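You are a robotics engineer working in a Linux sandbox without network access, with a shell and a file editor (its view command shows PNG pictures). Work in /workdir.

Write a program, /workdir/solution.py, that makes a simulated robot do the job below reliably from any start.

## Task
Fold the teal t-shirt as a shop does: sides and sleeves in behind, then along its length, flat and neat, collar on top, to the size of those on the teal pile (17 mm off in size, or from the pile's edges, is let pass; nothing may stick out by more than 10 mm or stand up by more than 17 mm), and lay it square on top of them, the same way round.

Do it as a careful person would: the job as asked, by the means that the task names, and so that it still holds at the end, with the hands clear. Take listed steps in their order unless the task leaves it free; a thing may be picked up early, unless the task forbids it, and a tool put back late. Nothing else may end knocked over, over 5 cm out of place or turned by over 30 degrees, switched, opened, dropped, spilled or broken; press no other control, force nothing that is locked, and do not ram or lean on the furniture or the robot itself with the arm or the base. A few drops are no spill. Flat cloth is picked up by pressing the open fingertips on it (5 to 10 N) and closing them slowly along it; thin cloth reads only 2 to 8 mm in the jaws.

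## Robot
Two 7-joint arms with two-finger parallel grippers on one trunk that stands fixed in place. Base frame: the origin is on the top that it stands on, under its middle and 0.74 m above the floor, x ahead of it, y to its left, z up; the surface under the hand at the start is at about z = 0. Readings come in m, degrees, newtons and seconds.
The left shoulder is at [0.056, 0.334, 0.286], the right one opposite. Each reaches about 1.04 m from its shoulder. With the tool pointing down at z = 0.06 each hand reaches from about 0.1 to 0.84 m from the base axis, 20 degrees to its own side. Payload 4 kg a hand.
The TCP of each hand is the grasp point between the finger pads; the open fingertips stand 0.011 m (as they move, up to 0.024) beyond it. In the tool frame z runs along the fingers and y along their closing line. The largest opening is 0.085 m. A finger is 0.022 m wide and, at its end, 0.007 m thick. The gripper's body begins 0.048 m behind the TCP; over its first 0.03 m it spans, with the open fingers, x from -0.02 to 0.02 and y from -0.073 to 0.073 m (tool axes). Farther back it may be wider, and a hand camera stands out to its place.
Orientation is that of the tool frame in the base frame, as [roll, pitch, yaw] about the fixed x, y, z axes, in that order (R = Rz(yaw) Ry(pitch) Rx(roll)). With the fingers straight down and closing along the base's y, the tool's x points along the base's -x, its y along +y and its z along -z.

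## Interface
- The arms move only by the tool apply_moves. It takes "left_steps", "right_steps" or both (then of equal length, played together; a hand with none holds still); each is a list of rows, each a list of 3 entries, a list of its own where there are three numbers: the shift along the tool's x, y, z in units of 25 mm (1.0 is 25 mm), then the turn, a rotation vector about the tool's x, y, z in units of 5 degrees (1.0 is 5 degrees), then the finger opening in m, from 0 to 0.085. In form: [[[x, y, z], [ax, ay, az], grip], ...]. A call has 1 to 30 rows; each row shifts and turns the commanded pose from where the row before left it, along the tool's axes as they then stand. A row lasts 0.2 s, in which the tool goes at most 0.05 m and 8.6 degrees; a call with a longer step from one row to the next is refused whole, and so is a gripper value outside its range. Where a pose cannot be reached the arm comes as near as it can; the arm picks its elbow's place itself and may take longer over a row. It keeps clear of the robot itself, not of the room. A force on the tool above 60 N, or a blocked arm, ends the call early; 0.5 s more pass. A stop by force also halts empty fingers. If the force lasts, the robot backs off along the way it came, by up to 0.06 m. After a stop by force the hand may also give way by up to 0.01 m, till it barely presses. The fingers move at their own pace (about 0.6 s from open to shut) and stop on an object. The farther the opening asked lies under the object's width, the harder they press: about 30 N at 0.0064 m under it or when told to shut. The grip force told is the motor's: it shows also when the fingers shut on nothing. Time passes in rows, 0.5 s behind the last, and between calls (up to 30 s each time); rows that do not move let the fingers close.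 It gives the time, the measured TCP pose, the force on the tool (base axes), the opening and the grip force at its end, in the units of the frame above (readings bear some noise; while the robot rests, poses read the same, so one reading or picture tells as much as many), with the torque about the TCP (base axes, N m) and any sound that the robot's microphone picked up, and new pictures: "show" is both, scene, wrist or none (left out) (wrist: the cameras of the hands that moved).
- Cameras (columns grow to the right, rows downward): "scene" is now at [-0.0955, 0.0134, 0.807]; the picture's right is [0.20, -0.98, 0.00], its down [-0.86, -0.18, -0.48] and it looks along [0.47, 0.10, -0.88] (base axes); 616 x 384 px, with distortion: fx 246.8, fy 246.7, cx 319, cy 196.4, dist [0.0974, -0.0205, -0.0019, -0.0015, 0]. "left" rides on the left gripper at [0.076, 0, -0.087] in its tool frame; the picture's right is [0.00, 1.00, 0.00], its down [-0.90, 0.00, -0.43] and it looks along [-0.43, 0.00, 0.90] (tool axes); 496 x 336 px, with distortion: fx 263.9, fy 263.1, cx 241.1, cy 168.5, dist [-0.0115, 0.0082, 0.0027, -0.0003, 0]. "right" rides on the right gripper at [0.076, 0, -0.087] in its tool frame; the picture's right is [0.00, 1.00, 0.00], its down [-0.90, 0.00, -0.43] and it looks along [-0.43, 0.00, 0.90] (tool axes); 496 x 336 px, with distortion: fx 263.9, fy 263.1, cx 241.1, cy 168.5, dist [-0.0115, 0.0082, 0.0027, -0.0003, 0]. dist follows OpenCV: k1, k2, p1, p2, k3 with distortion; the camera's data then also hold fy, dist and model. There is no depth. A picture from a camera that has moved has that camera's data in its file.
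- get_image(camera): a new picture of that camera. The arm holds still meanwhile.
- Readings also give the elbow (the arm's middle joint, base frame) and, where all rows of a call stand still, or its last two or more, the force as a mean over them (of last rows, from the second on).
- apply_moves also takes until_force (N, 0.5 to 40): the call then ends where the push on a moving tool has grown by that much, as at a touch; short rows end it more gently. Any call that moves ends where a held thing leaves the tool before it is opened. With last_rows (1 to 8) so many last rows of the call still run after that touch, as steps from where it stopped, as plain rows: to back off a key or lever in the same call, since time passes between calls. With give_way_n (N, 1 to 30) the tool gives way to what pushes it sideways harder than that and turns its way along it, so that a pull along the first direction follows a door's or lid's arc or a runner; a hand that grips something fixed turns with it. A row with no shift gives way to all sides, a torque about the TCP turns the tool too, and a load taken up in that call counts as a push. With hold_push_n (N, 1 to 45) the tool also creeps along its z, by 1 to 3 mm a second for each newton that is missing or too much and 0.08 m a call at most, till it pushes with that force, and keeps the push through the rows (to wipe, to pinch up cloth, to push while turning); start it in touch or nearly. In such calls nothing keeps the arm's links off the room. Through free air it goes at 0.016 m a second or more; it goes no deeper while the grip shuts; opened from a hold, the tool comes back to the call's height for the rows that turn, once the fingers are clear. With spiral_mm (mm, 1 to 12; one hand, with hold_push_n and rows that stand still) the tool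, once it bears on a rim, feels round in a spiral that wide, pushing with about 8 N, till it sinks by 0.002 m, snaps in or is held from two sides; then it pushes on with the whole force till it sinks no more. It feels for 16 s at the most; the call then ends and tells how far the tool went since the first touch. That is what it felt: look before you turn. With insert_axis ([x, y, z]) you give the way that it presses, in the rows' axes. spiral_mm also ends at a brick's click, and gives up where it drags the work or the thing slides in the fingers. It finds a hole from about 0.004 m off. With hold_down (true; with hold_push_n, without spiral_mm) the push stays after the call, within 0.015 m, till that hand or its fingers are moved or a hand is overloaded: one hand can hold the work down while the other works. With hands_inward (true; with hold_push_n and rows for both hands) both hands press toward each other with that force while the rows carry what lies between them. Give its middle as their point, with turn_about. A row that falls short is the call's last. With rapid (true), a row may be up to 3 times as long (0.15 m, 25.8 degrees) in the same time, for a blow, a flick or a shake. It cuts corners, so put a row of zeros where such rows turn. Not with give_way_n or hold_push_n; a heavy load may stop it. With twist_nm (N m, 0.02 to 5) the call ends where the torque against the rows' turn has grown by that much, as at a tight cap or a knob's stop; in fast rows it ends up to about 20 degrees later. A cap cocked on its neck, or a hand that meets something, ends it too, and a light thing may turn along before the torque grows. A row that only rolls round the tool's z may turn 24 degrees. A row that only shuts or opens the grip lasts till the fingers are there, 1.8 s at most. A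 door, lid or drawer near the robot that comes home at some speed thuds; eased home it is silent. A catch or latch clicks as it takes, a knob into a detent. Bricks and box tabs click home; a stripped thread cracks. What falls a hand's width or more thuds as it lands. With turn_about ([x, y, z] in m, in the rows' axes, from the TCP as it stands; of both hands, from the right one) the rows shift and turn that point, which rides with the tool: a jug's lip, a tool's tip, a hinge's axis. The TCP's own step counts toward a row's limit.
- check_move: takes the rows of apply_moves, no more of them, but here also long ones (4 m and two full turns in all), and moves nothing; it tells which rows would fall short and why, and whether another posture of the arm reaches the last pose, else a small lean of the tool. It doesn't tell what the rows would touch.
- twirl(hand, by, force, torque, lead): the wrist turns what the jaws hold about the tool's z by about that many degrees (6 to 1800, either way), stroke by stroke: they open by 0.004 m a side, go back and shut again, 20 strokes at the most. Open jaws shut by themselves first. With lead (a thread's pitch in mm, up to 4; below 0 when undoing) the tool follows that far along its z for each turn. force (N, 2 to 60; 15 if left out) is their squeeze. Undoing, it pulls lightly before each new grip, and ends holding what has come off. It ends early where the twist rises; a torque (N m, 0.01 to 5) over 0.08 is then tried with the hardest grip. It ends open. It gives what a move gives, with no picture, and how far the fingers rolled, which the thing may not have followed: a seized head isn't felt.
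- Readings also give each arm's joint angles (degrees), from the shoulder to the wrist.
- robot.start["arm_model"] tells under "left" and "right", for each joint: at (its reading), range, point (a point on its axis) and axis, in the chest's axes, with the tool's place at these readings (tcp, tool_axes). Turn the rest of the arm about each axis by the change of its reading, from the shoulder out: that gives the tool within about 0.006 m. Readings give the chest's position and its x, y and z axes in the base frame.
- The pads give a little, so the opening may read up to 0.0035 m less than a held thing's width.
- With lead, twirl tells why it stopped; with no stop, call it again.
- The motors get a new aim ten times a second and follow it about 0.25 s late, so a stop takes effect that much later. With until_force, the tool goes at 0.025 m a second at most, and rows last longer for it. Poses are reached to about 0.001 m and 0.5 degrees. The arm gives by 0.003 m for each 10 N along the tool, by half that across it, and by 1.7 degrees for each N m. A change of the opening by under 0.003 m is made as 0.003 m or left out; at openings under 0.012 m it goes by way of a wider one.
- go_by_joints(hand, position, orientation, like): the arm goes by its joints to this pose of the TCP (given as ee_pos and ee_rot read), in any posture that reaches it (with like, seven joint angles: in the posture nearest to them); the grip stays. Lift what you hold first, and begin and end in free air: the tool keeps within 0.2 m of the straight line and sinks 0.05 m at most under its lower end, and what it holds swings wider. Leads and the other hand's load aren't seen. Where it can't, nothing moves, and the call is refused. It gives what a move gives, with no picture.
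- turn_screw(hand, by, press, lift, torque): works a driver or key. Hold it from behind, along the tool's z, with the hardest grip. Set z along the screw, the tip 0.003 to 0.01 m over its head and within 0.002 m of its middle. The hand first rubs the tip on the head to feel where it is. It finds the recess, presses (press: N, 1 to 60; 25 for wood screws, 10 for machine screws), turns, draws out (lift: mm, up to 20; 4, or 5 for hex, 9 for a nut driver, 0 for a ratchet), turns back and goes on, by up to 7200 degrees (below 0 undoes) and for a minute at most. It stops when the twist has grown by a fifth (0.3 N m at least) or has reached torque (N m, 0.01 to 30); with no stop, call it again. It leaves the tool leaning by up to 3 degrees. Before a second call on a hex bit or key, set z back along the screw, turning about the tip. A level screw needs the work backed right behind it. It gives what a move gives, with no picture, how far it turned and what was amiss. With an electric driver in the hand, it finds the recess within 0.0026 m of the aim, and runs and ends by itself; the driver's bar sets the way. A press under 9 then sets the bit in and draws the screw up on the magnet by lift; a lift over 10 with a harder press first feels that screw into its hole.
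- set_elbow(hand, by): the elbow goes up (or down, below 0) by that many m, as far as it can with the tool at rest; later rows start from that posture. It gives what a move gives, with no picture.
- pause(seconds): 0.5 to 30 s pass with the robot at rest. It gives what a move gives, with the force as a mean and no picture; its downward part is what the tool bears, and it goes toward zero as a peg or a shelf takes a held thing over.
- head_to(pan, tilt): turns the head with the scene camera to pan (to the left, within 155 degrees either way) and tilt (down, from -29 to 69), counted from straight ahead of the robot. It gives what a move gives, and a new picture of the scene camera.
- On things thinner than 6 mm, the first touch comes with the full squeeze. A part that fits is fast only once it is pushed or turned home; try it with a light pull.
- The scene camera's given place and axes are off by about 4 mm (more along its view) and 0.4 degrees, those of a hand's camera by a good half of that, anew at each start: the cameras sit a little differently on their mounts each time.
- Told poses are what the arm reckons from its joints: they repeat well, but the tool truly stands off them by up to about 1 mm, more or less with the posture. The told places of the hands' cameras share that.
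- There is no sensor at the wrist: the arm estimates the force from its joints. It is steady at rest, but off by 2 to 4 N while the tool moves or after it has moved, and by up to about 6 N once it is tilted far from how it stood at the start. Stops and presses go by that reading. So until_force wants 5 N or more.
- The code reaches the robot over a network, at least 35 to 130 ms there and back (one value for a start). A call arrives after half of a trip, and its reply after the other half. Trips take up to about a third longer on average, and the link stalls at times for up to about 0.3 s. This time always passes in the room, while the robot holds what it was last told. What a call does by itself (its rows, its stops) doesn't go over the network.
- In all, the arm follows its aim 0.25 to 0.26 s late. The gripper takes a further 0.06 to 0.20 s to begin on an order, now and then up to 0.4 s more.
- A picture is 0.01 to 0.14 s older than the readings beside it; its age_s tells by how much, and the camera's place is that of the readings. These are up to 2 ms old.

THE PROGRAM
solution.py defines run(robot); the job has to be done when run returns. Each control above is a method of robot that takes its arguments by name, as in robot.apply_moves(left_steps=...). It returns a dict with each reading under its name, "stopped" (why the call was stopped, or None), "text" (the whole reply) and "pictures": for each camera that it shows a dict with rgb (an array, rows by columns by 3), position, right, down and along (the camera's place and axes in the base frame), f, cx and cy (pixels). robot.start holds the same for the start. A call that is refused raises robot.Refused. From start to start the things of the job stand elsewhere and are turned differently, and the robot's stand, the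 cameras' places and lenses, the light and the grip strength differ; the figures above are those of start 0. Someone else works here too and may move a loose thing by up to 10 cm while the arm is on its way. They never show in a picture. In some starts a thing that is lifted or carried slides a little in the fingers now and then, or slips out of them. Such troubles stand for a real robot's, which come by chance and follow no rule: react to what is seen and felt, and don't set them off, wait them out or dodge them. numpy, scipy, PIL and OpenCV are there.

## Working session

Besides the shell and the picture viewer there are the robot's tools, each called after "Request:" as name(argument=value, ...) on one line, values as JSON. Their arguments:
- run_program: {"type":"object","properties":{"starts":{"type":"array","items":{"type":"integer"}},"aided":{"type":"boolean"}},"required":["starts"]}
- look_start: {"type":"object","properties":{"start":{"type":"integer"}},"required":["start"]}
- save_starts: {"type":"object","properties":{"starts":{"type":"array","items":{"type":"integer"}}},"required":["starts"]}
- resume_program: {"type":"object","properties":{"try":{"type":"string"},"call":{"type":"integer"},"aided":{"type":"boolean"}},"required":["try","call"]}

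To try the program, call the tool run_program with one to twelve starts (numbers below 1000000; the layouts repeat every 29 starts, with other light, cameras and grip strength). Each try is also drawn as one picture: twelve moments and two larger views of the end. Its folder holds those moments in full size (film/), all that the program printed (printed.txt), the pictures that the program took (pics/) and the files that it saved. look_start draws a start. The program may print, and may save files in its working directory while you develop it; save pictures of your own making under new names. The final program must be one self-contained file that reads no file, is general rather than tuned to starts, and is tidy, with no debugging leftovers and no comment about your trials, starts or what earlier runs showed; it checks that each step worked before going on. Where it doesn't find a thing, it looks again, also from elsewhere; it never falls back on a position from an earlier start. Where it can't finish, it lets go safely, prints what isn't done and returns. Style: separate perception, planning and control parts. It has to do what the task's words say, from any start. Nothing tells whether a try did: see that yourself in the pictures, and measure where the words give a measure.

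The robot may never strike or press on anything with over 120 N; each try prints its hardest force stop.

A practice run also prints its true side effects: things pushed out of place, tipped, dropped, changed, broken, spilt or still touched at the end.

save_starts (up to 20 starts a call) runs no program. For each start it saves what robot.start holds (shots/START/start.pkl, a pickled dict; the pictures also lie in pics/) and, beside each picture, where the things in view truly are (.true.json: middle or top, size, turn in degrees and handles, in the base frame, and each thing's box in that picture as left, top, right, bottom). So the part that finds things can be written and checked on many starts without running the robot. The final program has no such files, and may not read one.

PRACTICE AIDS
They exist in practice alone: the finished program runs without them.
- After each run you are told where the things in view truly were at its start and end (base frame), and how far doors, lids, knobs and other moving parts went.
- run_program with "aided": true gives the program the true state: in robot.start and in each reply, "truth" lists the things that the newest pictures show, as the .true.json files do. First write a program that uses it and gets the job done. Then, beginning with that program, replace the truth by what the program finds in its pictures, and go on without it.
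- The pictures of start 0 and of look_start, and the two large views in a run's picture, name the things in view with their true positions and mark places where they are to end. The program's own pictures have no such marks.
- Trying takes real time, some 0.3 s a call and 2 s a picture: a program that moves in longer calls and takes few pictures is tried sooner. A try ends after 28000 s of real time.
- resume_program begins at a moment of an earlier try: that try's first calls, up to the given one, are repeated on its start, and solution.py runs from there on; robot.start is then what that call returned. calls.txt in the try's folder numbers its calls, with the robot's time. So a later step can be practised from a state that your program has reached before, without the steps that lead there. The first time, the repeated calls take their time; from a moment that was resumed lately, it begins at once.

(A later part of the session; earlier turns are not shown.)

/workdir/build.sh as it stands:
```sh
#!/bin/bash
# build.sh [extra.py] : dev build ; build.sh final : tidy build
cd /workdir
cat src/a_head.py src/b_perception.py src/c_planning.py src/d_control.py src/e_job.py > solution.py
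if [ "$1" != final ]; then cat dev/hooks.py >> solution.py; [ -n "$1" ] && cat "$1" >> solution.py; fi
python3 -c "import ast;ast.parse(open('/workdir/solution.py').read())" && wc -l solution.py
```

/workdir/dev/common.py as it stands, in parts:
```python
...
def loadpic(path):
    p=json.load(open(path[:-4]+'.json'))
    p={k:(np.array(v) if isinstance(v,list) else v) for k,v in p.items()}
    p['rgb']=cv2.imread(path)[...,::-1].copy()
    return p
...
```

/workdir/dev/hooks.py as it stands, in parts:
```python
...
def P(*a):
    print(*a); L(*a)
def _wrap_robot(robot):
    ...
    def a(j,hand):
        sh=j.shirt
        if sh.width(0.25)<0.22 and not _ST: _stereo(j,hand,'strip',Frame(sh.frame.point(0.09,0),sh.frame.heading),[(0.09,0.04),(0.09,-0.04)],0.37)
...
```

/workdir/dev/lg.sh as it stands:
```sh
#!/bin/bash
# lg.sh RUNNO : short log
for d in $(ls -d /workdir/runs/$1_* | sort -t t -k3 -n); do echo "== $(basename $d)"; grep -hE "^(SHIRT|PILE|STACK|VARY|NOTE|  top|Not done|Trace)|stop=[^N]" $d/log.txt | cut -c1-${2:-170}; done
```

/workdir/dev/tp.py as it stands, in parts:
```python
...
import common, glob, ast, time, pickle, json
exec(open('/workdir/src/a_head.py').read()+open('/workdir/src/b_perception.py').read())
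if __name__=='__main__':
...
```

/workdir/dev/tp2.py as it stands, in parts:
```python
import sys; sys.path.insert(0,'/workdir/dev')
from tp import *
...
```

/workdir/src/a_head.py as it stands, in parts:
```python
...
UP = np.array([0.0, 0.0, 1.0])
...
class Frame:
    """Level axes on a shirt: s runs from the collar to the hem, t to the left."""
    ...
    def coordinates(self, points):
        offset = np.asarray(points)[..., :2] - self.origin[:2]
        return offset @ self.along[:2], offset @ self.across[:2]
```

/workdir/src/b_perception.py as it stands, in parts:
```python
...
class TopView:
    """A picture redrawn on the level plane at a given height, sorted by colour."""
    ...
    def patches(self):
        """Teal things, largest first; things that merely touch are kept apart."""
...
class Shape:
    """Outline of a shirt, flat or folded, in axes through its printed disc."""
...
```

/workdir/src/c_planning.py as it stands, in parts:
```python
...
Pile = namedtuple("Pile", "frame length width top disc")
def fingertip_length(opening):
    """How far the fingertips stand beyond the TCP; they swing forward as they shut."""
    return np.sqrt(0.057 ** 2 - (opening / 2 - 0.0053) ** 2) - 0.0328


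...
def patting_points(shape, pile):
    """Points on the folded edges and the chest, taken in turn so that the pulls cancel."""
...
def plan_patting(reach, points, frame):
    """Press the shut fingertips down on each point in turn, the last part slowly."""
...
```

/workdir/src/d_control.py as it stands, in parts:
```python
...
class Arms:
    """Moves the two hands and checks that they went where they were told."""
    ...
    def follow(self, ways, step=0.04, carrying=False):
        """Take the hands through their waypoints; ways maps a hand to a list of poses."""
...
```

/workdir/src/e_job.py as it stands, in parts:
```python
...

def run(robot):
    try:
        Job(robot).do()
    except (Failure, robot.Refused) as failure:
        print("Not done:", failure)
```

Request:
run_program(starts=[56,36,42,48,45,49,43,37,34,38,51,57], aided=true)

```text
start 56: the program ran to its end; ended at 179 s after 52 calls; force stops 0; side effects: none; picture: runs/025_start56/film.png
truly, at the start (base frame, m): teal t-shirt middle [0.276, 0.031, 0.002], its own corners (two of the hem, then the upper outer ends) [[0.509, -0.134, 0.002], [0.506, 0.199, 0.002], [0.159, 0.282, 0.003], [0.163, -0.222, 0.003]], the middle of its top edge [0.073, 0.03, 0.002], 100% lying open; dye lot cards box middle [0.465, 0.435, 0.03], turned -90.0 degrees; folded teal t-shirt middle [0.285, -0.354, 0.031], turned 93.0 degrees; folded teal t-shirt middle [0.274, -0.359, 0.01], turned 91.0 degrees; purple shade leaf middle [0.286, 0.545, 0.016], turned -91.0 degrees; orange shade leaf middle [0.212, 0.545, 0.016], turned -89.0 degrees
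truly, at the end (base frame, m): teal t-shirt middle [0.299, -0.344, 0.052], its own corners (two of the hem, then the upper outer ends) [[0.209, -0.395, 0.058], [0.251, -0.225, 0.002], [0.242, -0.33, 0.057], [0.238, -0.331, 0.058]], the middle of its top edge [0.186, -0.352, 0.043], 30% lying open; dye lot cards box middle [0.465, 0.435, 0.03], turned -90.0 degrees; folded teal t-shirt middle [0.285, -0.354, 0.031], turned 93.0 degrees; folded teal t-shirt middle [0.274, -0.359, 0.01], turned 91.0 degrees; purple shade leaf middle [0.286, 0.545, 0.016], turned -91.0 degrees; orange shade leaf middle [0.212, 0.545, 0.016], turned -89.0 degrees; leaf rest middle [0.175, 0.545, 0.007], turned -90.0 degrees; blue shade leaf middle [0.138, 0.545, 0.016], turned -93.0 degrees
STACK s -105..110 t -96..121 disc 12 -1 dh -10.1 | disc [302, -354] hd -6.6 col -121 len 219 L 96 115 108 R 98 96 83
  top 90 corners [(-78, -33), (-33, 134), (-48, 27), (-51, 25)]
STACK s -109..121 t -96..117 disc 14 -1 dh -12.5 | disc [303, -354] hd -9.0 col -126 len 231 L 94 114 110 82 R 101 97 85 76
  top 74 corners [(-82, -36), (-30, 131), (-45, 26), (-49, 26)]

start 36: the program ran to its end; ended at 181 s after 53 calls; force stops 0; side effects: none; picture: runs/025_start36/film.png
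truly, at the start (base frame, m): teal t-shirt middle [0.342, 0.092, 0.002], its own corners (two of the hem, then the upper outer ends) [[0.589, -0.05, 0.002], [0.555, 0.282, 0.002], [0.202, 0.331, 0.003], [0.254, -0.17, 0.003]], the middle of its top edge [0.14, 0.071, 0.002], 100% lying open; dye lot cards box middle [0.515, 0.485, 0.03], turned -90.0 degrees; purple shade leaf middle [0.336, 0.595, 0.016], turned -91.0 degrees; folded teal t-shirt middle [0.296, -0.301, 0.031], turned 95.0 degrees; orange shade leaf middle [0.262, 0.595, 0.016], turned -89.0 degrees; folded teal t-shirt middle [0.284, -0.309, 0.01], turned 93.0 degrees; leaf rest middle [0.225, 0.595, 0.007], turned -90.0 degrees
truly, at the end (base frame, m): teal t-shirt middle [0.307, -0.297, 0.052], its own corners (two of the hem, then the upper outer ends) [[0.213, -0.334, 0.05], [0.221, -0.237, 0.052], [0.269, -0.295, 0.059], [0.245, -0.255, 0.057]], the middle of its top edge [0.192, -0.311, 0.043], 29% lying open; dye lot cards box middle [0.515, 0.485, 0.03], turned -90.0 degrees; folded teal t-shirt middle [0.296, -0.301, 0.031], turned 95.0 degrees; folded teal t-shirt middle [0.284, -0.309, 0.01], turned 93.0 degrees; purple shade leaf middle [0.336, 0.595, 0.016], turned -91.0 degrees; orange shade leaf middle [0.262, 0.595, 0.016], turned -89.0 degrees; leaf rest middle [0.225, 0.595, 0.007], turned -90.0 degrees; blue shade leaf middle [0.188, 0.595, 0.016], turned -93.0 degrees
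STACK s -111..111 t -98..105 disc 9 -3 dh -1.6 | disc [306, -302] hd 4.0 col -121 len 222 L 105 102 93 79 R 97 90 83 78
  top 79 corners [(-85, -31), (-67, 71), (-28, 5), (-48, 46)]
STACK s -114..122 t -96..107 disc 10 -4 dh -2.9 | disc [307, -302] hd 2.7 col -124 len 235 L 105 105 96 90 R 94 91 84 82
  top 71 corners [(-87, -26), (-69, 69), (-27, 7), (-47, 49)]

start 42: the program ran to its end; ended at 185 s after 53 calls; force stops 0; side effects: none; picture: runs/025_start42/film.png
truly, at the start (base frame, m): teal t-shirt middle [0.357, 0.009, 0.002], its own corners (two of the hem, then the upper outer ends) [[0.591, -0.154, 0.002], [0.586, 0.179, 0.002], [0.238, 0.259, 0.003], [0.246, -0.245, 0.003]], the middle of its top edge [0.154, 0.006, 0.002], 100% lying open; dye lot cards box middle [0.565, 0.385, 0.03], turned -90.0 degrees; folded teal t-shirt middle [0.355, -0.377, 0.031], turned 105.0 degrees; folded teal t-shirt middle [0.345, -0.389, 0.01], turned 102.0 degrees; purple shade leaf middle [0.386, 0.495, 0.016], turned -91.0 degrees; orange shade leaf middle [0.312, 0.495, 0.016], turned -89.0 degrees; leaf rest middle [0.275, 0.495, 0.007], turned -90.0 degrees; blue shade leaf middle [0.238, 0.495, 0.016], turned -93.0 degrees
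truly, at the end (base frame, m): teal t-shirt middle [0.363, -0.376, 0.053], its own corners (two of the hem, then the upper outer ends) [[0.291, -0.472, 0.043], [0.272, -0.372, 0.051], [0.335, -0.367, 0.062], [0.306, -0.341, 0.056]], the middle of its top edge [0.254, -0.406, 0.043], 28% lying open; dye lot cards box middle [0.565, 0.385, 0.03], turned -90.0 degrees; purple shade leaf middle [0.386, 0.495, 0.016], turned -91.0 degrees; folded teal t-shirt middle [0.355, -0.377, 0.031], turned 105.0 degrees; orange shade leaf middle [0.312, 0.495, 0.016], turned -89.0 degrees; folded teal t-shirt middle [0.345, -0.389, 0.01], turned 102.0 degrees; leaf rest middle [0.275, 0.495, 0.007], turned -90.0 degrees; blue shade leaf middle [0.238, 0.495, 0.016], turned -93.0 degrees; yellow shade leaf middle [0.164, 0.495, 0.016], turned -88.0 degrees
STACK s -113..111 t -102..91 disc 4 0 dh 0.6 | disc [362, -377] hd 15.5 col -116 len 222 L 90 89 82 74 R 101 97 93 76
  top 80 corners [(-84, -73), (-78, 27), (-18, 15), (-41, 47)]
STACK s -113..113 t -99..92 disc 7 1 dh 0.2 | disc [364, -376] hd 15.1 col -119 len 225 L 90 89 85 76 R 99 98 93 82
  top 72 corners [(-88, -72), (-81, 28), (-19, 17), (-40, 49)]

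start 48: the program ran to its end; ended at 183 s after 53 calls; force stops 0; side effects: none; picture: runs/025_start48/film.png
truly, at the start (base frame, m): teal t-shirt middle [0.332, 0.0, 0.002], its own corners (two of the hem, then the upper outer ends) [[0.57, -0.158, 0.002], [0.557, 0.175, 0.002], [0.208, 0.247, 0.003], [0.227, -0.257, 0.003]], the middle of its top edge [0.129, -0.008, 0.002], 100% lying open; dye lot cards box middle [0.565, 0.385, 0.03], turned -90.0 degrees; folded teal t-shirt middle [0.363, -0.4, 0.031], turned 92.0 degrees; purple shade leaf middle [0.386, 0.495, 0.016], turned -91.0 degrees; folded teal t-shirt middle [0.352, -0.405, 0.01], turned 90.0 degrees; orange shade leaf middle [0.312, 0.495, 0.016], turned -89.0 degrees; leaf rest middle [0.275, 0.495, 0.007], turned -90.0 degrees; blue shade leaf middle [0.238, 0.495, 0.016], turned -93.0 degrees
truly, at the end (base frame, m): teal t-shirt middle [0.378, -0.376, 0.032], its own corners (two of the hem, then the upper outer ends) [[0.294, -0.421, 0.047], [0.306, -0.347, 0.015], [0.35, -0.353, 0.036], [0.336, -0.322, 0.025]], the middle of its top edge [0.262, -0.345, 0.024], 29% lying open; dye lot cards box middle [0.565, 0.385, 0.03], turned -90.0 degrees; purple shade leaf middle [0.386, 0.495, 0.016], turned -91.0 degrees; orange shade leaf middle [0.312, 0.495, 0.016], turned -89.0 degrees; folded teal t-shirt middle [0.334, -0.494, 0.031], turned 83.0 degrees; leaf rest middle [0.275, 0.495, 0.007], turned -90.0 degrees; folded teal t-shirt middle [0.334, -0.458, 0.01], turned 84.0 degrees; blue shade leaf middle [0.238, 0.495, 0.016], turned -93.0 degrees; yellow shade leaf middle [0.164, 0.495, 0.016], turned -88.0 degrees
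STACK s -118..114 t -95..102 disc -5 7 dh -0.9 | disc [358, -395] hd 1.7 col -114 len 231 L 91 92 85 81 R 102 101 95 89
  top 79 corners [(-71, -40), (-60, 39), (-22, 20), (-48, 46)]
STACK s -134..125 t -183..121 disc -6 -98 dh -8.7 | disc [363, -501] hd -6.1 col -124 len 212 L 208 209 205 R nan 83 79
  top 70 corners [(-70, -15), (-55, 58), (-11, 50), (-24, 81)]

start 45: the program ran to its end; ended at 179 s after 52 calls; force stops 0; side effects: none; picture: runs/025_start45/film.png
truly, at the start (base frame, m): teal t-shirt middle [0.357, -0.058, 0.002], its own corners (two of the hem, then the upper outer ends) [[0.595, -0.216, 0.002], [0.582, 0.117, 0.002], [0.233, 0.189, 0.003], [0.252, -0.315, 0.003]], the middle of its top edge [0.154, -0.066, 0.002], 100% lying open; folded teal t-shirt middle [0.362, -0.442, 0.031], turned 103.0 degrees; dye lot cards box middle [0.565, 0.335, 0.03], turned -90.0 degrees; folded teal t-shirt middle [0.352, -0.454, 0.01], turned 100.0 degrees
truly, at the end (base frame, m): teal t-shirt middle [0.371, -0.435, 0.053], its own corners (two of the hem, then the upper outer ends) [[0.285, -0.512, 0.047], [0.281, -0.428, 0.049], [0.336, -0.445, 0.055], [0.314, -0.406, 0.058]], the middle of its top edge [0.26, -0.463, 0.043], 28% lying open; purple shade leaf middle [0.386, 0.445, 0.016], turned -91.0 degrees; dye lot cards box middle [0.565, 0.335, 0.03], turned -90.0 degrees; orange shade leaf middle [0.312, 0.445, 0.016], turned -89.0 degrees; folded teal t-shirt middle [0.362, -0.441, 0.031], turned 103.0 degrees; leaf rest middle [0.275, 0.445, 0.007], turned -90.0 degrees; blue shade leaf middle [0.238, 0.445, 0.016], turned -93.0 degrees; folded teal t-shirt middle [0.352, -0.454, 0.01], turned 100.0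 degrees; yellow shade leaf middle [0.164, 0.445, 0.016], turned -88.0 degrees; leaflet middle [0.559, 0.68, 0.133], turned -90.0 degrees; back cover middle [0.36, 0.68, 0.036], turned -90.0 degrees; cover rest middle [0.36, 0.68, 0.007], turned -90.0 degrees
STACK s -109..110 t -97..99 disc 6 5 dh -0.2 | disc [371, -435] hd 13.0 col -115 len 217 L 93 90 83 R 101 92 87
  top 85 corners [(-93, -51), (-78, 30), (-22, 0), (-42, 38)]
STACK s -113..116 t -97..101 disc 8 9 dh 0.2 | disc [372, -430] hd 13.4 col -120 len 226 L 92 91 83 72 R 104 100 93 77
  top 75 corners [(-95, -50), (-80, 31), (-30, 2), (-42, 45)]

start 49: the program ran to its end; ended at 30 s after 9 calls; force stops 0; side effects: none; picture: runs/025_start49/film.png
truly, at the start (base frame, m): teal t-shirt middle [0.469, 0.003, 0.002], its own corners (two of the hem, then the upper outer ends) [[0.699, -0.165, 0.002], [0.702, 0.168, 0.002], [0.356, 0.256, 0.003], [0.352, -0.249, 0.003]], the middle of its top edge [0.266, 0.004, 0.002], 100% lying open; folded teal t-shirt middle [0.496, -0.412, 0.031], turned 85.0 degrees; folded teal t-shirt middle [0.486, -0.41, 0.01], turned 82.0 degrees; dye lot cards box middle [0.615, 0.385, 0.03], turned -90.0 degrees; purple shade leaf middle [0.436, 0.495, 0.016], turned -91.0 degrees; orange shade leaf middle [0.362, 0.495, 0.016], turned -89.0 degrees; leaf rest middle [0.325, 0.495, 0.007], turned -90.0 degrees; blue shade leaf middle [0.288, 0.495, 0.016], turned -93.0 degrees
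truly, at the end (base frame, m): teal t-shirt middle [0.469, 0.003, 0.002], its own corners (two of the hem, then the upper outer ends) [[0.699, -0.165, 0.002], [0.702, 0.168, 0.002], [0.356, 0.256, 0.003], [0.352, -0.249, 0.003]], the middle of its top edge [0.266, 0.004, 0.002], 100% lying open; folded teal t-shirt middle [0.496, -0.412, 0.031], turned 85.0 degrees; folded teal t-shirt middle [0.486, -0.41, 0.01], turned 82.0 degrees
Not done: an end of the shirt is out of sight

start 43: the program ran to its end; ended at 187 s after 53 calls; force stops 0; side effects: none; picture: runs/025_start43/film.png
truly, at the start (base frame, m): teal t-shirt middle [0.448, 0.045, 0.002], its own corners (two of the hem, then the upper outer ends) [[0.673, -0.129, 0.002], [0.685, 0.203, 0.002], [0.342, 0.301, 0.003], [0.324, -0.203, 0.003]], the middle of its top edge [0.245, 0.052, 0.002], 100% lying open; folded teal t-shirt middle [0.509, -0.35, 0.031], turned 78.0 degrees; folded teal t-shirt middle [0.499, -0.348, 0.01], turned 75.0 degrees; dye lot cards box middle [0.615, 0.435, 0.03], turned -90.0 degrees; purple shade leaf middle [0.436, 0.545, 0.016], turned -91.0 degrees; orange shade leaf middle [0.362, 0.545, 0.016], turned -89.0 degrees; leaf rest middle [0.325, 0.545, 0.007], turned -90.0 degrees; blue shade leaf middle [0.288, 0.545, 0.016], turned -93.0 degrees
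truly, at the end (base frame, m): teal t-shirt middle [0.525, -0.348, 0.054], its own corners (two of the hem, then the upper outer ends) [[0.422, -0.361, 0.044], [0.453, -0.294, 0.044], [0.488, -0.312, 0.061], [0.475, -0.298, 0.061]], the middle of its top edge [0.413, -0.325, 0.043], 28% lying open; folded teal t-shirt middle [0.51, -0.35, 0.031], turned 78.0 degrees; dye lot cards box middle [0.615, 0.435, 0.03], turned -90.0 degrees; purple shade leaf middle [0.436, 0.545, 0.016], turned -91.0 degrees; folded teal t-shirt middle [0.499, -0.348, 0.01], turned 75.0 degrees; orange shade leaf middle [0.362, 0.545, 0.016], turned -89.0 degrees; leaf rest middle [0.325, 0.545, 0.007], turned -90.0 degrees; blue shade leaf middle [0.288, 0.545, 0.016], turned -93.0 degrees; yellow shade leaf middle [0.214, 0.545, 0.016], turned -88.0 degrees
STACK s -106..117 t -92..100 disc 10 5 dh -2.3 | disc [524, -348] hd -13.9 col -116 len 220 L 92 88 78 61 R 99 94 86 70
  top 82 corners [(-88, -30), (-66, 43), (-32, 33), (-46, 44)]
STACK s -106..120 t -90..100 disc 12 8 dh -0.9 | disc [526, -346] hd -12.6 col -118 len 224 L 91 88 81 70 R 98 95 89 73
  top 72 corners [(-86, -28), (-69, 43), (-32, 33), (-47, 44)]

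start 37: the program ran to its end; ended at 175 s after 52 calls; force stops 0; side effects: none; picture: runs/025_start37/film.png
truly, at the start (base frame, m): teal t-shirt middle [0.422, 0.1, 0.002], its own corners (two of the hem, then the upper outer ends) [[0.65, -0.071, 0.002], [0.657, 0.262, 0.002], [0.313, 0.355, 0.003], [0.302, -0.15, 0.003]], the middle of its top edge [0.219, 0.104, 0.002], 100% lying open; dye lot cards box middle [0.565, 0.485, 0.03], turned -90.0 degrees; folded teal t-shirt middle [0.501, -0.24, 0.031], turned 101.0 degrees; folded teal t-shirt middle [0.49, -0.252, 0.01], turned 98.0 degrees; purple shade leaf middle [0.386, 0.595, 0.016], turned -91.0 degrees; orange shade leaf middle [0.312, 0.595, 0.016], turned -89.0 degrees; leaf rest middle [0.275, 0.595, 0.007], turned -90.0 degrees; blue shade leaf middle [0.238, 0.595, 0.016], turned -93.0 degrees
truly, at the end (base frame, m): teal t-shirt middle [0.51, -0.239, 0.053], its own corners (two of the hem, then the upper outer ends) [[0.438, -0.316, 0.043], [0.419, -0.23, 0.047], [0.473, -0.216, 0.06], [0.452, -0.196, 0.06]], the middle of its top edge [0.395, -0.26, 0.043], 28% lying open; folded teal t-shirt middle [0.502, -0.239, 0.031], turned 101.0 degrees; dye lot cards box middle [0.565, 0.485, 0.03], turned -90.0 degrees; folded teal t-shirt middle [0.49, -0.252, 0.01], turned 98.0 degrees; purple shade leaf middle [0.386, 0.595, 0.016], turned -91.0 degrees; orange shade leaf middle [0.312, 0.595, 0.016], turned -89.0 degrees; leaf rest middle [0.275, 0.595, 0.007], turned -90.0 degrees; blue shade leaf middle [0.238, 0.595, 0.016], turned -93.0 degrees; yellow shade leaf middle [0.164, 0.595, 0.016], turned -88.0 degrees
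STACK s -111..111 t -99..93 disc 3 0 dh 0.2 | disc [504, -242] hd 10.9 col -112 len 219 L 90 91 87 R 97 93 90
  top 84 corners [(-70, -64), (-73, 25), (-21, 27), (-40, 50)]
STACK s -116..113 t -95..94 disc 4 -1 dh -0.8 | disc [505, -242] hd 9.9 col -119 len 226 L 94 94 90 79 R 95 93 89 80
  top 73 corners [(-75, -60), (-78, 27), (-22, 31), (-39, 54)]

start 34: the program ran to its end; ended at 181 s after 52 calls; force stops 0; side effects: none; picture: runs/025_start34/film.png
truly, at the start (base frame, m): teal t-shirt middle [0.393, 0.007, 0.002], its own corners (two of the hem, then the upper outer ends) [[0.617, -0.169, 0.002], [0.631, 0.164, 0.002], [0.288, 0.264, 0.003], [0.268, -0.24, 0.003]], the middle of its top edge [0.19, 0.015, 0.002], 100% lying open; folded teal t-shirt middle [0.471, -0.38, 0.031], turned 69.0 degrees; folded teal t-shirt middle [0.461, -0.383, 0.01], turned 67.0 degrees; dye lot cards box middle [0.565, 0.385, 0.03], turned -90.0 degrees
truly, at the end (base frame, m): teal t-shirt middle [0.481, -0.389, 0.053], its own corners (two of the hem, then the upper outer ends) [[0.361, -0.416, 0.047], [0.415, -0.337, 0.051], [0.458, -0.342, 0.056], [0.464, -0.338, 0.061]], the middle of its top edge [0.37, -0.353, 0.043], 28% lying open; dye lot cards box middle [0.565, 0.385, 0.03], turned -90.0 degrees; purple shade leaf middle [0.386, 0.495, 0.016], turned -91.0 degrees; folded teal t-shirt middle [0.471, -0.38, 0.031], turned 69.0 degrees; orange shade leaf middle [0.312, 0.495, 0.016], turned -89.0 degrees; folded teal t-shirt middle [0.461, -0.383, 0.01], turned 67.0 degrees; leaf rest middle [0.275, 0.495, 0.007], turned -90.0 degrees; blue shade leaf middle [0.238, 0.495, 0.016], turned -93.0 degrees
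STACK s -111..112 t -101..87 disc 7 -5 dh 1.6 | disc [479, -392] hd -18.7 col -115 len 219 L 93 88 85 R 93 89 85
  top 80 corners [(-93, -67), (-70, 23), (-29, 34), (-23, 40)]
STACK s -113..121 t -100..86 disc 8 -5 dh 0.8 | disc [480, -392] hd -19.5 col -119 len 229 L 91 89 85 77 R 93 91 87 75
  top 71 corners [(-95, -68), (-72, 23), (-30, 34), (-26, 40)]

start 38: the program ran to its end; ended at 28 s after 9 calls; force stops 0; side effects: none; picture: runs/025_start38/film.png
truly, at the start (base frame, m): teal t-shirt middle [0.412, -0.117, 0.002], its own corners (two of the hem, then the upper outer ends) [[0.639, -0.289, 0.002], [0.648, 0.043, 0.002], [0.304, 0.138, 0.003], [0.291, -0.366, 0.003]], the middle of its top edge [0.209, -0.112, 0.002], 100% lying open; folded teal t-shirt middle [0.57, -0.489, 0.031], turned 94.0 degrees; folded teal t-shirt middle [0.558, -0.496, 0.01], turned 92.0 degrees; dye lot cards box middle [0.615, 0.285, 0.03], turned -90.0 degrees
truly, at the end (base frame, m): teal t-shirt middle [0.412, -0.117, 0.002], its own corners (two of the hem, then the upper outer ends) [[0.639, -0.289, 0.002], [0.648, 0.043, 0.002], [0.304, 0.138, 0.003], [0.291, -0.366, 0.003]], the middle of its top edge [0.209, -0.112, 0.002], 100% lying open; folded teal t-shirt middle [0.57, -0.489, 0.031], turned 94.0 degrees; folded teal t-shirt middle [0.558, -0.496, 0.01], turned 92.0 degrees
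Not done: an end of the shirt is out of sight

start 51: the program ran to its end; ended at 183 s after 53 calls; force stops 0; side effects: none; picture: runs/025_start51/film.png
truly, at the start (base frame, m): teal t-shirt middle [0.373, -0.019, 0.002], its own corners (two of the hem, then the upper outer ends) [[0.601, -0.19, 0.002], [0.607, 0.143, 0.002], [0.263, 0.235, 0.003], [0.254, -0.269, 0.003]], the middle of its top edge [0.17, -0.015, 0.002], 100% lying open; folded teal t-shirt middle [0.485, -0.362, 0.031], turned 75.0 degrees; folded teal t-shirt middle [0.475, -0.362, 0.01], turned 73.0 degrees; dye lot cards box middle [0.565, 0.385, 0.03], turned -90.0 degrees; purple shade leaf middle [0.386, 0.495, 0.016], turned -91.0 degrees; orange shade leaf middle [0.312, 0.495, 0.016], turned -89.0 degrees; leaf rest middle [0.275, 0.495, 0.007], turned -90.0 degrees; blue shade leaf middle [0.238, 0.495, 0.016], turned -93.0 degrees
truly, at the end (base frame, m): teal t-shirt middle [0.504, -0.37, 0.053], its own corners (two of the hem, then the upper outer ends) [[0.395, -0.388, 0.048], [0.438, -0.313, 0.048], [0.48, -0.355, 0.061], [0.462, -0.319, 0.056]], the middle of its top edge [0.39, -0.343, 0.043], 29% lying open; dye lot cards box middle [0.565, 0.385, 0.03], turned -90.0 degrees; purple shade leaf middle [0.386, 0.495, 0.016], turned -91.0 degrees; folded teal t-shirt middle [0.485, -0.362, 0.031], turned 75.0 degrees; orange shade leaf middle [0.312, 0.495, 0.016], turned -89.0 degrees; folded teal t-shirt middle [0.475, -0.362, 0.01], turned 73.0 degrees; leaf rest middle [0.275, 0.495, 0.007], turned -90.0 degrees; blue shade leaf middle [0.238, 0.495, 0.016], turned -93.0 degrees; yellow shade leaf middle [0.164, 0.495, 0.016],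 turned -88.0 degrees
STACK s -108..117 t -103..93 disc 11 -1 dh 0.1 | disc [499, -371] hd -13.8 col -119 len 221 L 92 93 83 75 R 99 98 92 73
  top 86 corners [(-86, -41), (-61, 40), (-14, 9), (-38, 39)]
STACK s -108..127 t -102..95 disc 16 -1 dh -0.3 | disc [504, -372] hd -14.2 col -123 len 232 L 93 93 84 80 R 100 98 92 80
  top 72 corners [(-86, -42), (-62, 40), (-12, 9), (-38, 40)]

start 57: the program ran to its end; ended at 31 s after 9 calls; force stops 0; side effects: none; picture: runs/025_start57/film.png
truly, at the start (base frame, m): teal t-shirt middle [0.403, -0.05, 0.002], its own corners (two of the hem, then the upper outer ends) [[0.623, -0.231, 0.002], [0.645, 0.101, 0.002], [0.305, 0.21, 0.003], [0.272, -0.294, 0.003]], the middle of its top edge [0.2, -0.036, 0.002], 100% lying open; folded teal t-shirt middle [0.564, -0.399, 0.031], turned 85.0 degrees; dye lot cards box middle [0.615, 0.335, 0.03], turned -90.0 degrees; folded teal t-shirt middle [0.554, -0.398, 0.01], turned 82.0 degrees; purple shade leaf middle [0.436, 0.445, 0.016], turned -91.0 degrees; orange shade leaf middle [0.362, 0.445, 0.016], turned -89.0 degrees; leaf rest middle [0.325, 0.445, 0.007], turned -90.0 degrees; blue shade leaf middle [0.288, 0.445, 0.016], turned -93.0 degrees; yellow shade leaf middle [0.214, 0.445, 0.016], turned -88.0 degrees
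truly, at the end (base frame, m): teal t-shirt middle [0.403, -0.05, 0.002], its own corners (two of the hem, then the upper outer ends) [[0.623, -0.231, 0.002], [0.645, 0.101, 0.002], [0.305, 0.21, 0.003], [0.272, -0.294, 0.003]], the middle of its top edge [0.2, -0.036, 0.002], 100% lying open; folded teal t-shirt middle [0.564, -0.399, 0.031], turned 85.0 degrees; folded teal t-shirt middle [0.554, -0.398, 0.01], turned 82.0 degrees
Not done: an end of the shirt is out of sight
```

```bash
cd /workdir && grep -v TRUE runs/025_start48/log.txt | tail -34 | cut -c1-170; cat runs/025_start48/printed.txt; ls runs/025_start48/film; tail -25 runs/025_start48/calls.txt | cut -c1-150
```

```text
     l p=[0.4786, -0.3462, 0.2174] F=[2.0, 0.7, -2.6] gap=0.0304 j=[25, 66, -68, 61, 49, 40, 13]
     r p=[0.4817, -0.4313, 0.2157] F=[1.0, -4.2, -0.2] gap=0.0295 j=[-6, 22, 11, 97, -4, 62, -70]
#39 [527] t=119.9 apply_moves fold_onto_pile/follow stop=None
     l p=[0.4199, 0.3302, 0.2581] F=[0.6, -0.3, 0.1] gap=0.0853 j=[-55, 41, -92, 103, 41, 81, 45]
#40 [530] t=122.9 apply_moves measure_stack/view_from/follow stop=None
     r p=[0.4174, -0.4002, 0.3334] F=[1.9, -2.5, 0.8] gap=0.0853 j=[-14, 7, -4, 94, 0, 78, 13]
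#41 get_image measure_stack/view_from/picture 
STACK s -118..114 t -95..102 disc -5 7 dh -0.9 | disc [358, -395] hd 1.7 col -114 len 231 L 91 92 85 81 R 102 101 95 89
  top 79 corners [(-71, -40), (-60, 39), (-22, 20), (-48, 46)]
#42 [533] t=125.1 apply_moves pat/follow stop=None
     r p=[0.3043, -0.3172, 0.2085] F=[2.0, -2.5, 0.0] gap=0.0 j=[-6, 6, -10, 122, 1, 61, -2]
#43 [618] t=131.7 apply_moves pat/follow stop=None
     r p=[0.331, -0.3166, 0.0638] F=[2.5, -0.1, 3.9] gap=0.0 j=[-3, 25, -7, 135, 7, 22, -7]
#44 [677] t=138.2 apply_moves pat/follow stop=None
     r p=[0.3597, -0.3834, 0.1067] F=[0.9, -2.4, 2.1] gap=0.0 j=[-18, 20, -9, 129, 5, 32, 8]
#45 [732] t=144.7 apply_moves pat/follow stop=None
     r p=[0.3919, -0.4813, 0.071] F=[-1.7, -4.6, 20.2] gap=0.0 j=[-29, 30, -6, 120, 6, 30, 22]
#46 [796] t=152.1 apply_moves pat/follow stop=None
     r p=[0.4423, -0.3227, 0.1067] F=[2.3, -2.5, 1.7] gap=0.0 j=[-5, 27, -8, 115, 5, 38, -3]
#47 [873] t=159.3 apply_moves pat/follow stop=None
     r p=[0.4626, -0.3775, 0.1061] F=[0.6, -0.9, 2.2] gap=0.0 j=[-13, 29, -8, 111, 6, 41, 4]
#48 [921] t=165.9 apply_moves pat/follow stop=None
     r p=[0.4624, -0.3852, 0.107] F=[2.2, -4.2, 0.8] gap=0.0 j=[-14, 29, -8, 111, 6, 41, 5]
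#49 [976] t=172.4 apply_moves pat/follow stop=None
     r p=[0.3818, -0.3887, 0.0677] F=[-0.7, -6.5, 22.7] gap=0.0 j=[-16, 27, -7, 128, 7, 25, 7]
#50 [1009] t=179.1 apply_moves pat/follow stop=None
     r p=[0.32, -0.3923, 0.1076] F=[1.0, -1.8, 0.6] gap=0.0 j=[-22, 18, -11, 131, 6, 35, 10]
#51 [1017] t=181.7 apply_moves pat/follow stop=None
     r p=[0.3194, -0.3924, 0.207] F=[2.5, -2.2, -0.7] gap=0.0 j=[-24, 5, -12, 122, 2, 57, 14]
#52 [1018] t=183.2 apply_moves measure_stack/view_from/follow stop=None
     r p=[0.419, -0.4006, 0.3334] F=[2.4, 0.2, 0.3] gap=0.0848 j=[-22, 8, -12, 93, 2, 79, 12]
#53 get_image measure_stack/view_from/picture 
STACK s -134..125 t -183..121 disc -6 -98 dh -8.7 | disc [363, -501] hd -6.1 col -124 len 212 L 208 209 205 R nan 83 79
  top 70 corners [(-70, -15), (-55, 58), (-11, 50), (-24, 81)]
STACK s -118..114 t -95..102 disc -5 7 dh -0.9 | disc [358, -395] hd 1.7 col -114 len 231 L 91 92 85 81 R 102 101 95 89
  top 79 corners [(-71, -40), (-60, 39), (-22, 20), (-48, 46)]
STACK s -134..125 t -183..121 disc -6 -98 dh -8.7 | disc [363, -501] hd -6.1 col -124 len 212 L 208 209 205 R nan 83 79
  top 70 corners [(-70, -15), (-55, 58), (-11, 50), (-24, 81)]
00_0s.png
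01_20s.png
02_32s.png
03_46s.png
04_60s.png
05_71s.png
06_89s.png
07_109s.png
08_123s.png
09_145s.png
10_172s.png
11_183s.png
29 83.5 s apply_moves
30 85.7 s apply_moves
31 85.7 s get_image
32 88.7 s apply_moves
33 92.0 s apply_moves
34 93.2 s apply_moves
35 102.9 s apply_moves
36 109.3 s apply_moves
37 113.4 s apply_moves
38 115.8 s apply_moves
39 119.9 s apply_moves
40 122.9 s apply_moves
41 122.9 s get_image
42 125.1 s apply_moves
43 131.7 s apply_moves
44 138.2 s apply_moves
45 144.7 s apply_moves
46 152.1 s apply_moves
47 159.3 s apply_moves
48 165.9 s apply_moves
49 172.4 s apply_moves
50 179.1 s apply_moves
51 181.7 s apply_moves
52 183.2 s apply_moves
53 183.3 s get_image
```

View /workdir/runs/025_start48/film.png

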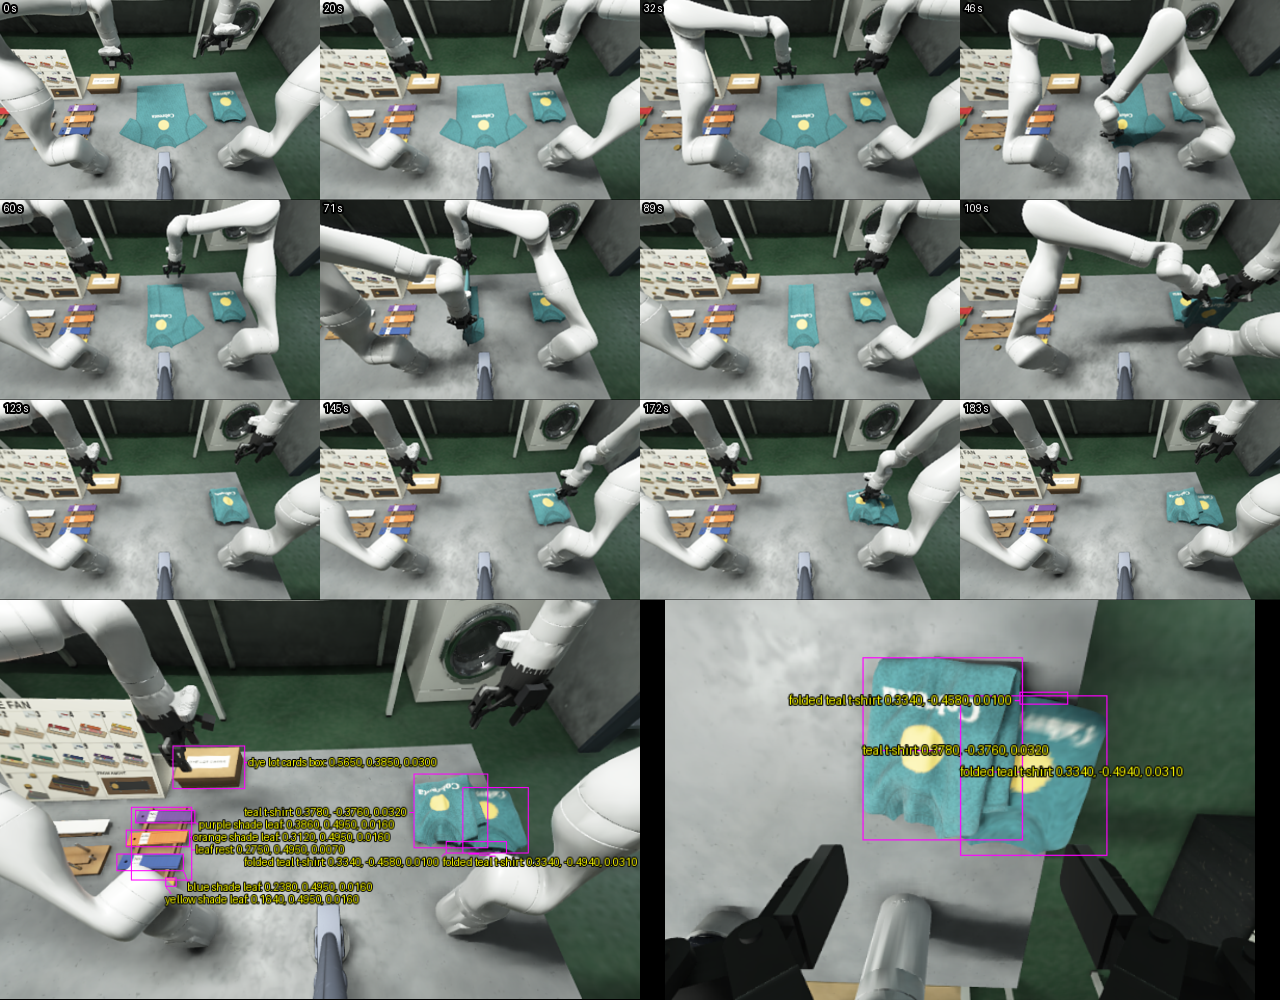

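```bash
cd /workdir && cat > /tmp/t2.py <<'E'
import sys; sys.path.insert(0,'/workdir/dev')
import common,pickle
exec(''.join(open('/workdir/src/'+f).read() for f in('a_head.py','b_perception.py','c_planning.py','d_control.py')))
st=pickle.load(open('runs/025_start48/state.pkl','rb')); o,h,l,w,top=st['pile']; pile=Pile(Frame(o,h),l,w,top,None)
v=TopView(common.loadpic('runs/025_start48/pics/041_right.png'),top+0.012)
sh=Shape(min(v.patches(),key=lambda p:np.linalg.norm(p.centre-o[:2])))
pts=patting_points(sh,pile)
print(o,h,l,w,top)
for i,p in enumerate(pts): print(i,p.round(4),np.round(pile.frame.coordinates(p),3))
open('dev/x.py','w').write(f'''
def run(robot):
    robot=_wrap_robot(robot); a=Arms(robot); a.opening['right']=0
    pts=[np.array(p) for p in {[p.tolist() for p in pts]}]
    fr=Frame({o.tolist()},{h})
    def show(tag):
        r=robot.get_image(camera='scene')
        P(tag,[(t['centre'][:3],t.get('yaw')) for t in r['truth'] if 'teal' in t['name']])
    way=plan_patting(a.reach['right'],pts,fr)
    a.follow({{'right':way[7*7+3:7*8]}}); show('start')
    for i in range(8,len(pts)):
        a.follow({{'right':way[7*i:7*i+6]}}); F=a.reading['right_ft_force']
        a.follow({{'right':way[7*i+6:7*i+7]}}); show(str(i)+' '+str(F))
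''')
E
python3 /tmp/t2.py; ./build.sh dev/x.py
```

```text
731 solution.pyTraceback (most recent call last):
  File "/tmp/t2.py", line 5, in <module>
    v=TopView(common.loadpic('runs/025_start48/pics/041_right.png'),top+0.012)
              ~~~~~~~~~~~~~~^^^^^^^^^^^^^^^^^^^^^^^^^^^^^^^^^^^^^^^
  File "/workdir/dev/common.py", line 3, in loadpic
    p=json.load(open(path[:-4]+'.json'))
                ~~~~^^^^^^^^^^^^^^^^^^^
FileNotFoundError: [Errno 2] No such file or directory: 'runs/025_start48/pics/041_right.json'
```

Request:
resume_program(try="025_start48", call=45, aided=true)

```text
start 48: the program ran to its end; ended at 145 s after 0 calls; force stops 0; side effects: wash tee is still touched; picture: runs/026_start48/film.png
truly, at the start (base frame, m): teal t-shirt middle [0.332, 0.0, 0.002], its own corners (two of the hem, then the upper outer ends) [[0.57, -0.158, 0.002], [0.557, 0.175, 0.002], [0.208, 0.247, 0.003], [0.227, -0.257, 0.003]], the middle of its top edge [0.129, -0.008, 0.002], 100% lying open; dye lot cards box middle [0.565, 0.385, 0.03], turned -90.0 degrees; folded teal t-shirt middle [0.363, -0.4, 0.031], turned 92.0 degrees; purple shade leaf middle [0.386, 0.495, 0.016], turned -91.0 degrees; folded teal t-shirt middle [0.352, -0.405, 0.01], turned 90.0 degrees; orange shade leaf middle [0.312, 0.495, 0.016], turned -89.0 degrees; leaf rest middle [0.275, 0.495, 0.007], turned -90.0 degrees; blue shade leaf middle [0.238, 0.495, 0.016], turned -93.0 degrees
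truly, at the end (base frame, m): teal t-shirt middle [0.364, -0.397, 0.054], its own corners (two of the hem, then the upper outer ends) [[0.292, -0.451, 0.052], [0.296, -0.373, 0.051], [0.332, -0.385, 0.066], [0.303, -0.36, 0.063]], the middle of its top edge [0.246, -0.412, 0.031], 28% lying open; folded teal t-shirt middle [0.368, -0.421, 0.031], turned 95.0 degrees; folded teal t-shirt middle [0.354, -0.423, 0.01], turned 92.0 degrees; dye lot cards box middle [0.565, 0.385, 0.03], turned -90.0 degrees; purple shade leaf middle [0.386, 0.495, 0.016], turned -91.0 degrees; orange shade leaf middle [0.312, 0.495, 0.016], turned -89.0 degrees; leaf rest middle [0.275, 0.495, 0.007], turned -90.0 degrees; blue shade leaf middle [0.238, 0.495, 0.016], turned -93.0 degrees; yellow shade leaf middle [0.164, 0.495, 0.016], turned -88.0 degrees
Traceback (most recent call last):
  File "solution.py", line 712, in run
    try: _run(_wrap_robot(robot))
         ~~~~^^^^^^^^^^^^^^^^^^^^
  File "solution.py", line 646, in run
    Job(robot).do()
    ~~~~~~~~~~~~~^^
  File "solution.py", line 629, in do
    shirt_centre, pile_centre = self.find_things()
                                ~~~~~~~~~~~~~~~~^^
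  File "solution.py", line 548, in find_things
    patches = TopView(self.robot.start["pictures"]["scene"], 0.01, on_hand=False).patches()
                      ~~~~~~~~~~~~~~~~~~~~~~~~~~~~^^^^^^^^^
KeyError: 'scene'
```

```bash
cd /workdir && ls runs/025_start48/pics/*.png | tail -3; sed -i "s#pics/041_right.png#pics/$(ls runs/025_start48/pics/ | grep right.png | tail -2 | head -1)#; s#a.follow({{'right':way\[7\*7+3:7\*8\]}}); show('start')#show('start')#; s#range(8,len(pts))#range(0,12)#" /tmp/t2.py && python3 /tmp/t2.py && ./build.sh dev/x.py; grep -n "" runs/025_start48/calls.txt | sed -n 42,46p
```

```text
runs/025_start48/pics/043_left.png
runs/025_start48/pics/058_right.png
runs/025_start48/pics/075_right.png
[ 0.36376079 -0.40269941  0.        ] 2.6394409142260344 0.2295359992969856 0.19108978842426946 0.03286452932711375
0 [ 0.302  -0.3179  0.0329] [-0.058  0.088]
1 [ 0.3072 -0.4871  0.0329] [-0.06  -0.082]
2 [ 0.33   -0.3166  0.0329] [-0.03   0.088]
3 [ 0.3351 -0.4857  0.0329] [-0.032 -0.082]
4 [ 0.358  -0.3168  0.0329] [-0.002  0.086]
5 [ 0.363  -0.4818  0.0329] [-0.004 -0.079]
6 [ 0.386  -0.3176  0.0329] [0.026 0.084]
7 [ 0.3909 -0.4779  0.0329] [ 0.024 -0.076]
8 [ 0.4142 -0.3218  0.0329] [0.054 0.078]
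9 [ 0.4189 -0.4757  0.0329] [ 0.052 -0.075]
10 [ 0.4422 -0.3217  0.0329] [0.082 0.077]
11 [ 0.4468 -0.4743  0.0329] [ 0.08  -0.075]
12 [ 0.4611 -0.3366  0.0329] [0.1   0.062]
13 [ 0.4647 -0.4565  0.0329] [ 0.098 -0.058]
14 [ 0.4618 -0.3606  0.0329] [0.1   0.038]
15 [ 0.464  -0.4325  0.0329] [ 0.099 -0.034]
16 [ 0.4625 -0.3846  0.0329] [0.099 0.014]
17 [ 0.4633 -0.4086  0.0329] [ 0.099 -0.01 ]
18 [ 0.3772 -0.3541  0.0329] [0.016 0.048]
19 [ 0.3783 -0.3891  0.0329] [0.015 0.013]
20 [ 0.3473 -0.355   0.0329] [-0.014  0.048]
21 [ 0.3483 -0.39    0.0329] [-0.015  0.013]
22 [ 0.3173 -0.356   0.0329] [-0.044  0.049]
23 [ 0.3183 -0.3909  0.0329] [-0.045  0.014]
743 solution.py
42:42 125.1 s apply_moves
43:43 131.7 s apply_moves
44:44 138.2 s apply_moves
45:45 144.7 s apply_moves
46:46 152.1 s apply_moves
```

```bash
cd /workdir && dev/lg.sh 025 150 | grep -E "==|PILE|SHIRT" | cut -c1-130; cat > /tmp/ed.py <<'E'
s=open('dev/x.py').read()
i=s.index("    for i in range(0,12)")
s=s[:i]+'''    for i in range(len(pts)):
        up=way[7*i]._replace(position=way[7*i].position+0.005*UP)
        a.follow({'right':[up]})
        down=[[[0,0,0.2],[0,0,0],0]]*13+[[[0,0,-1.6],[0,0,0],0]]*0
        a.reading=robot.apply_moves(right_steps=down,until_force=8)
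        r=a.reading; z=r['right_ee_pos'][2]-fingertip_length(0); F=r['right_ft_force']
        a.follow({'right':[up]})
        if i%4==3: show('')
        P(i,'z %.4f'%z,F,str(r['stopped'])[:30])
'''
open('dev/x.py','w').write(s)
E
python3 /tmp/ed.py; ./build.sh dev/x.py
```

```text
== 025_start34
PILE [ 0.4749 -0.3847  0.    ] -20.4 0.224 x 0.184 top 0.042
SHIRT disc [315, 11] hd -2.3 col -133 len 440 L 132 nan nan nan 163 163 143 R 137 nan nan nan 164 164 144 top 0.008 corners [-168,
SHIRT disc [316, 18] hd -2.5 col -129 len 440 L 84 83 80 81 81 81 83 R 138 nan nan 163 163 164 145 top 0.019 corners [-163, 17, -6
SHIRT disc [306, 15] hd -4.5 col -118 len 433 L 75 77 82 84 87 88 82 R 89 85 80 78 80 82 81 top 0.027 corners [-27, 16, 33, 42]
== 025_start36
PILE [ 0.2974 -0.2995  0.    ] 5.6 0.226 x 0.187 top 0.039
SHIRT disc [267, 88] hd 6.1 col -134 len 443 L 155 nan nan nan 165 165 165 R 136 nan nan 165 165 165 165 top 0.008 corners [-171, 
SHIRT disc [262, 97] hd 7.0 col -133 len 442 L 88 87 84 83 82 83 87 R 133 nan nan nan 167 168 151 top 0.022 corners [-174, 20, -65
SHIRT disc [256, 93] hd 4.6 col -120 len 437 L 86 88 92 94 95 94 89 R 85 80 76 76 78 77 77 top 0.022 corners [-12, 22, 15, 68]
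== 025_start37
PILE [ 0.5011 -0.2423  0.    ] 10.7 0.224 x 0.187 top 0.037
SHIRT disc [346, 103] hd -1.1 col -134 len 441 L 131 nan nan nan 164 164 145 R 144 nan nan nan 164 164 159 top 0.008 corners [-167
SHIRT disc [346, 110] hd -0.5 col -124 len 431 L 84 82 81 80 79 81 80 R nan nan nan nan 166 166 139 top 0.023 corners [-167, 27, -
SHIRT disc [336, 104] hd -1.9 col -122 len 436 L 82 86 86 88 89 93 90 R 86 88 85 83 85 89 87 top 0.023 corners [-27, 30, 25, 58]
== 025_start38
PILE [ 0.5726 -0.491   0.    ] 4.2 0.225 x 0.187 top 0.042
== 025_start42
PILE [ 0.358  -0.3788  0.    ] 14.9 0.223 x 0.187 top 0.043
SHIRT disc [279, 9] hd 0.7 col -134 len 444 L 134 nan nan nan 165 165 165 R 141 nan nan nan 166 166 166 top 0.008 corners [-166, 1
SHIRT disc [277, 16] hd 1.2 col -130 len 442 L 84 83 79 77 78 78 81 R 139 nan nan 165 166 166 151 top 0.02 corners [-166, 15, -69,
SHIRT disc [269, 14] hd -0.6 col -116 len 436 L 82 83 84 85 85 86 84 R 90 88 86 89 91 91 90 top 0.028 corners [-34, 14, 22, 53]
== 025_start43
PILE [ 0.5127 -0.3509  0.    ] -11.6 0.223 x 0.184 top 0.038
SHIRT disc [371, 47] hd -2.2 col -136 len 443 L 121 nan nan nan 164 164 164 R 138 nan nan nan 165 165 165 top 0.008 corners [-164,
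SHIRT disc [375, 56] hd 0.4 col -129 len 435 L 85 81 75 70 68 70 74 R 127 nan nan 163 165 167 143 top 0.021 corners [-172, 18, -73
SHIRT disc [366, 52] hd -2.7 col -123 len 433 L 83 83 81 79 76 82 78 R 88 85 81 82 84 88 86 top 0.027 corners [-23, 28, 36, 61]
== 025_start45
PILE [ 0.3663 -0.4406  0.    ] 13.2 0.223 x 0.187 top 0.040
SHIRT disc [283, -63] hd 2.2 col -135 len 441 L 137 nan nan nan 164 164 146 R 122 nan nan nan 164 164 149 top 0.009 corners [-165,
SHIRT disc [278, -51] hd 2.4 col -125 len 436 L 82 78 79 81 80 81 81 R 150 nan nan 163 164 165 142 top 0.024 corners [-169, 31, -7
SHIRT disc [275, -62] hd 0.7 col -124 len 438 L 77 80 82 85 87 87 84 R 93 89 83 79 83 83 81 top 0.025 corners [-22, 32, 17, 54]
== 025_start48
PILE [ 0.3638 -0.4027  0.    ] 2.6 0.230 x 0.191 top 0.033
SHIRT disc [259, -4] hd 2.2 col -133 len 437 L 146 nan nan nan 162 162 141 R 133 nan nan nan 163 163 142 top 0.008 corners [-165, 
SHIRT disc [252, 13] hd 2.0 col -128 len 437 L 89 85 81 80 79 80 79 R 153 nan nan 164 165 165 145 top 0.017 corners [-169, 15, -66
SHIRT disc [247, 4] hd -0.1 col -119 len 432 L 81 83 84 86 86 86 78 R 90 88 85 86 87 87 84 top 0.022 corners [-29, 20, 16, 60]
== 025_start49
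PILE [ 0.4999 -0.4131  0.    ] -5.1 0.224 x 0.185 top 0.043
== 025_start51
PILE [ 0.4894 -0.3675  0.    ] -13.9 0.227 x 0.188 top 0.044
SHIRT disc [297, -19] hd -1.3 col -137 len 449 L 135 nan nan nan 167 166 167 R 134 nan nan nan 167 167 168 top 0.008 corners [-164
SHIRT disc [292, -15] hd 0.4 col -132 len 447 L 88 85 81 77 75 76 83 R 139 nan nan 168 168 170 170 top 0.021 corners [-167, 18, -6
SHIRT disc [284, -31] hd -1.0 col -126 len 446 L 81 86 86 87 89 90 93 R 97 92 86 80 84 83 85 top 0.024 corners [-27, 22, 20, 54]
== 025_start56
PILE [ 0.2893 -0.354   0.    ] 3.5 0.223 x 0.186 top 0.041
SHIRT disc [195, 34] hd 0.2 col -139 len 452 L 148 nan nan 167 168 166 167 R 145 nan nan 167 167 167 167 top 0.008 corners [-169, 
SHIRT disc [196, 41] hd 0.5 col -132 len 442 L 87 87 86 86 84 85 87 R 146 nan nan 164 166 165 137 top 0.021 corners [-167, 26, -63
SHIRT disc [185, 41] hd -1.2 col -121 len 444 L 88 89 90 92 93 92 92 R 85 84 81 83 81 82 84 top 0.025 corners [-20, 17, 29, 60]
== 025_start57
PILE [ 0.5661 -0.4013  0.    ] -4.7 0.225 x 0.186 top 0.046
749 solution.py
```

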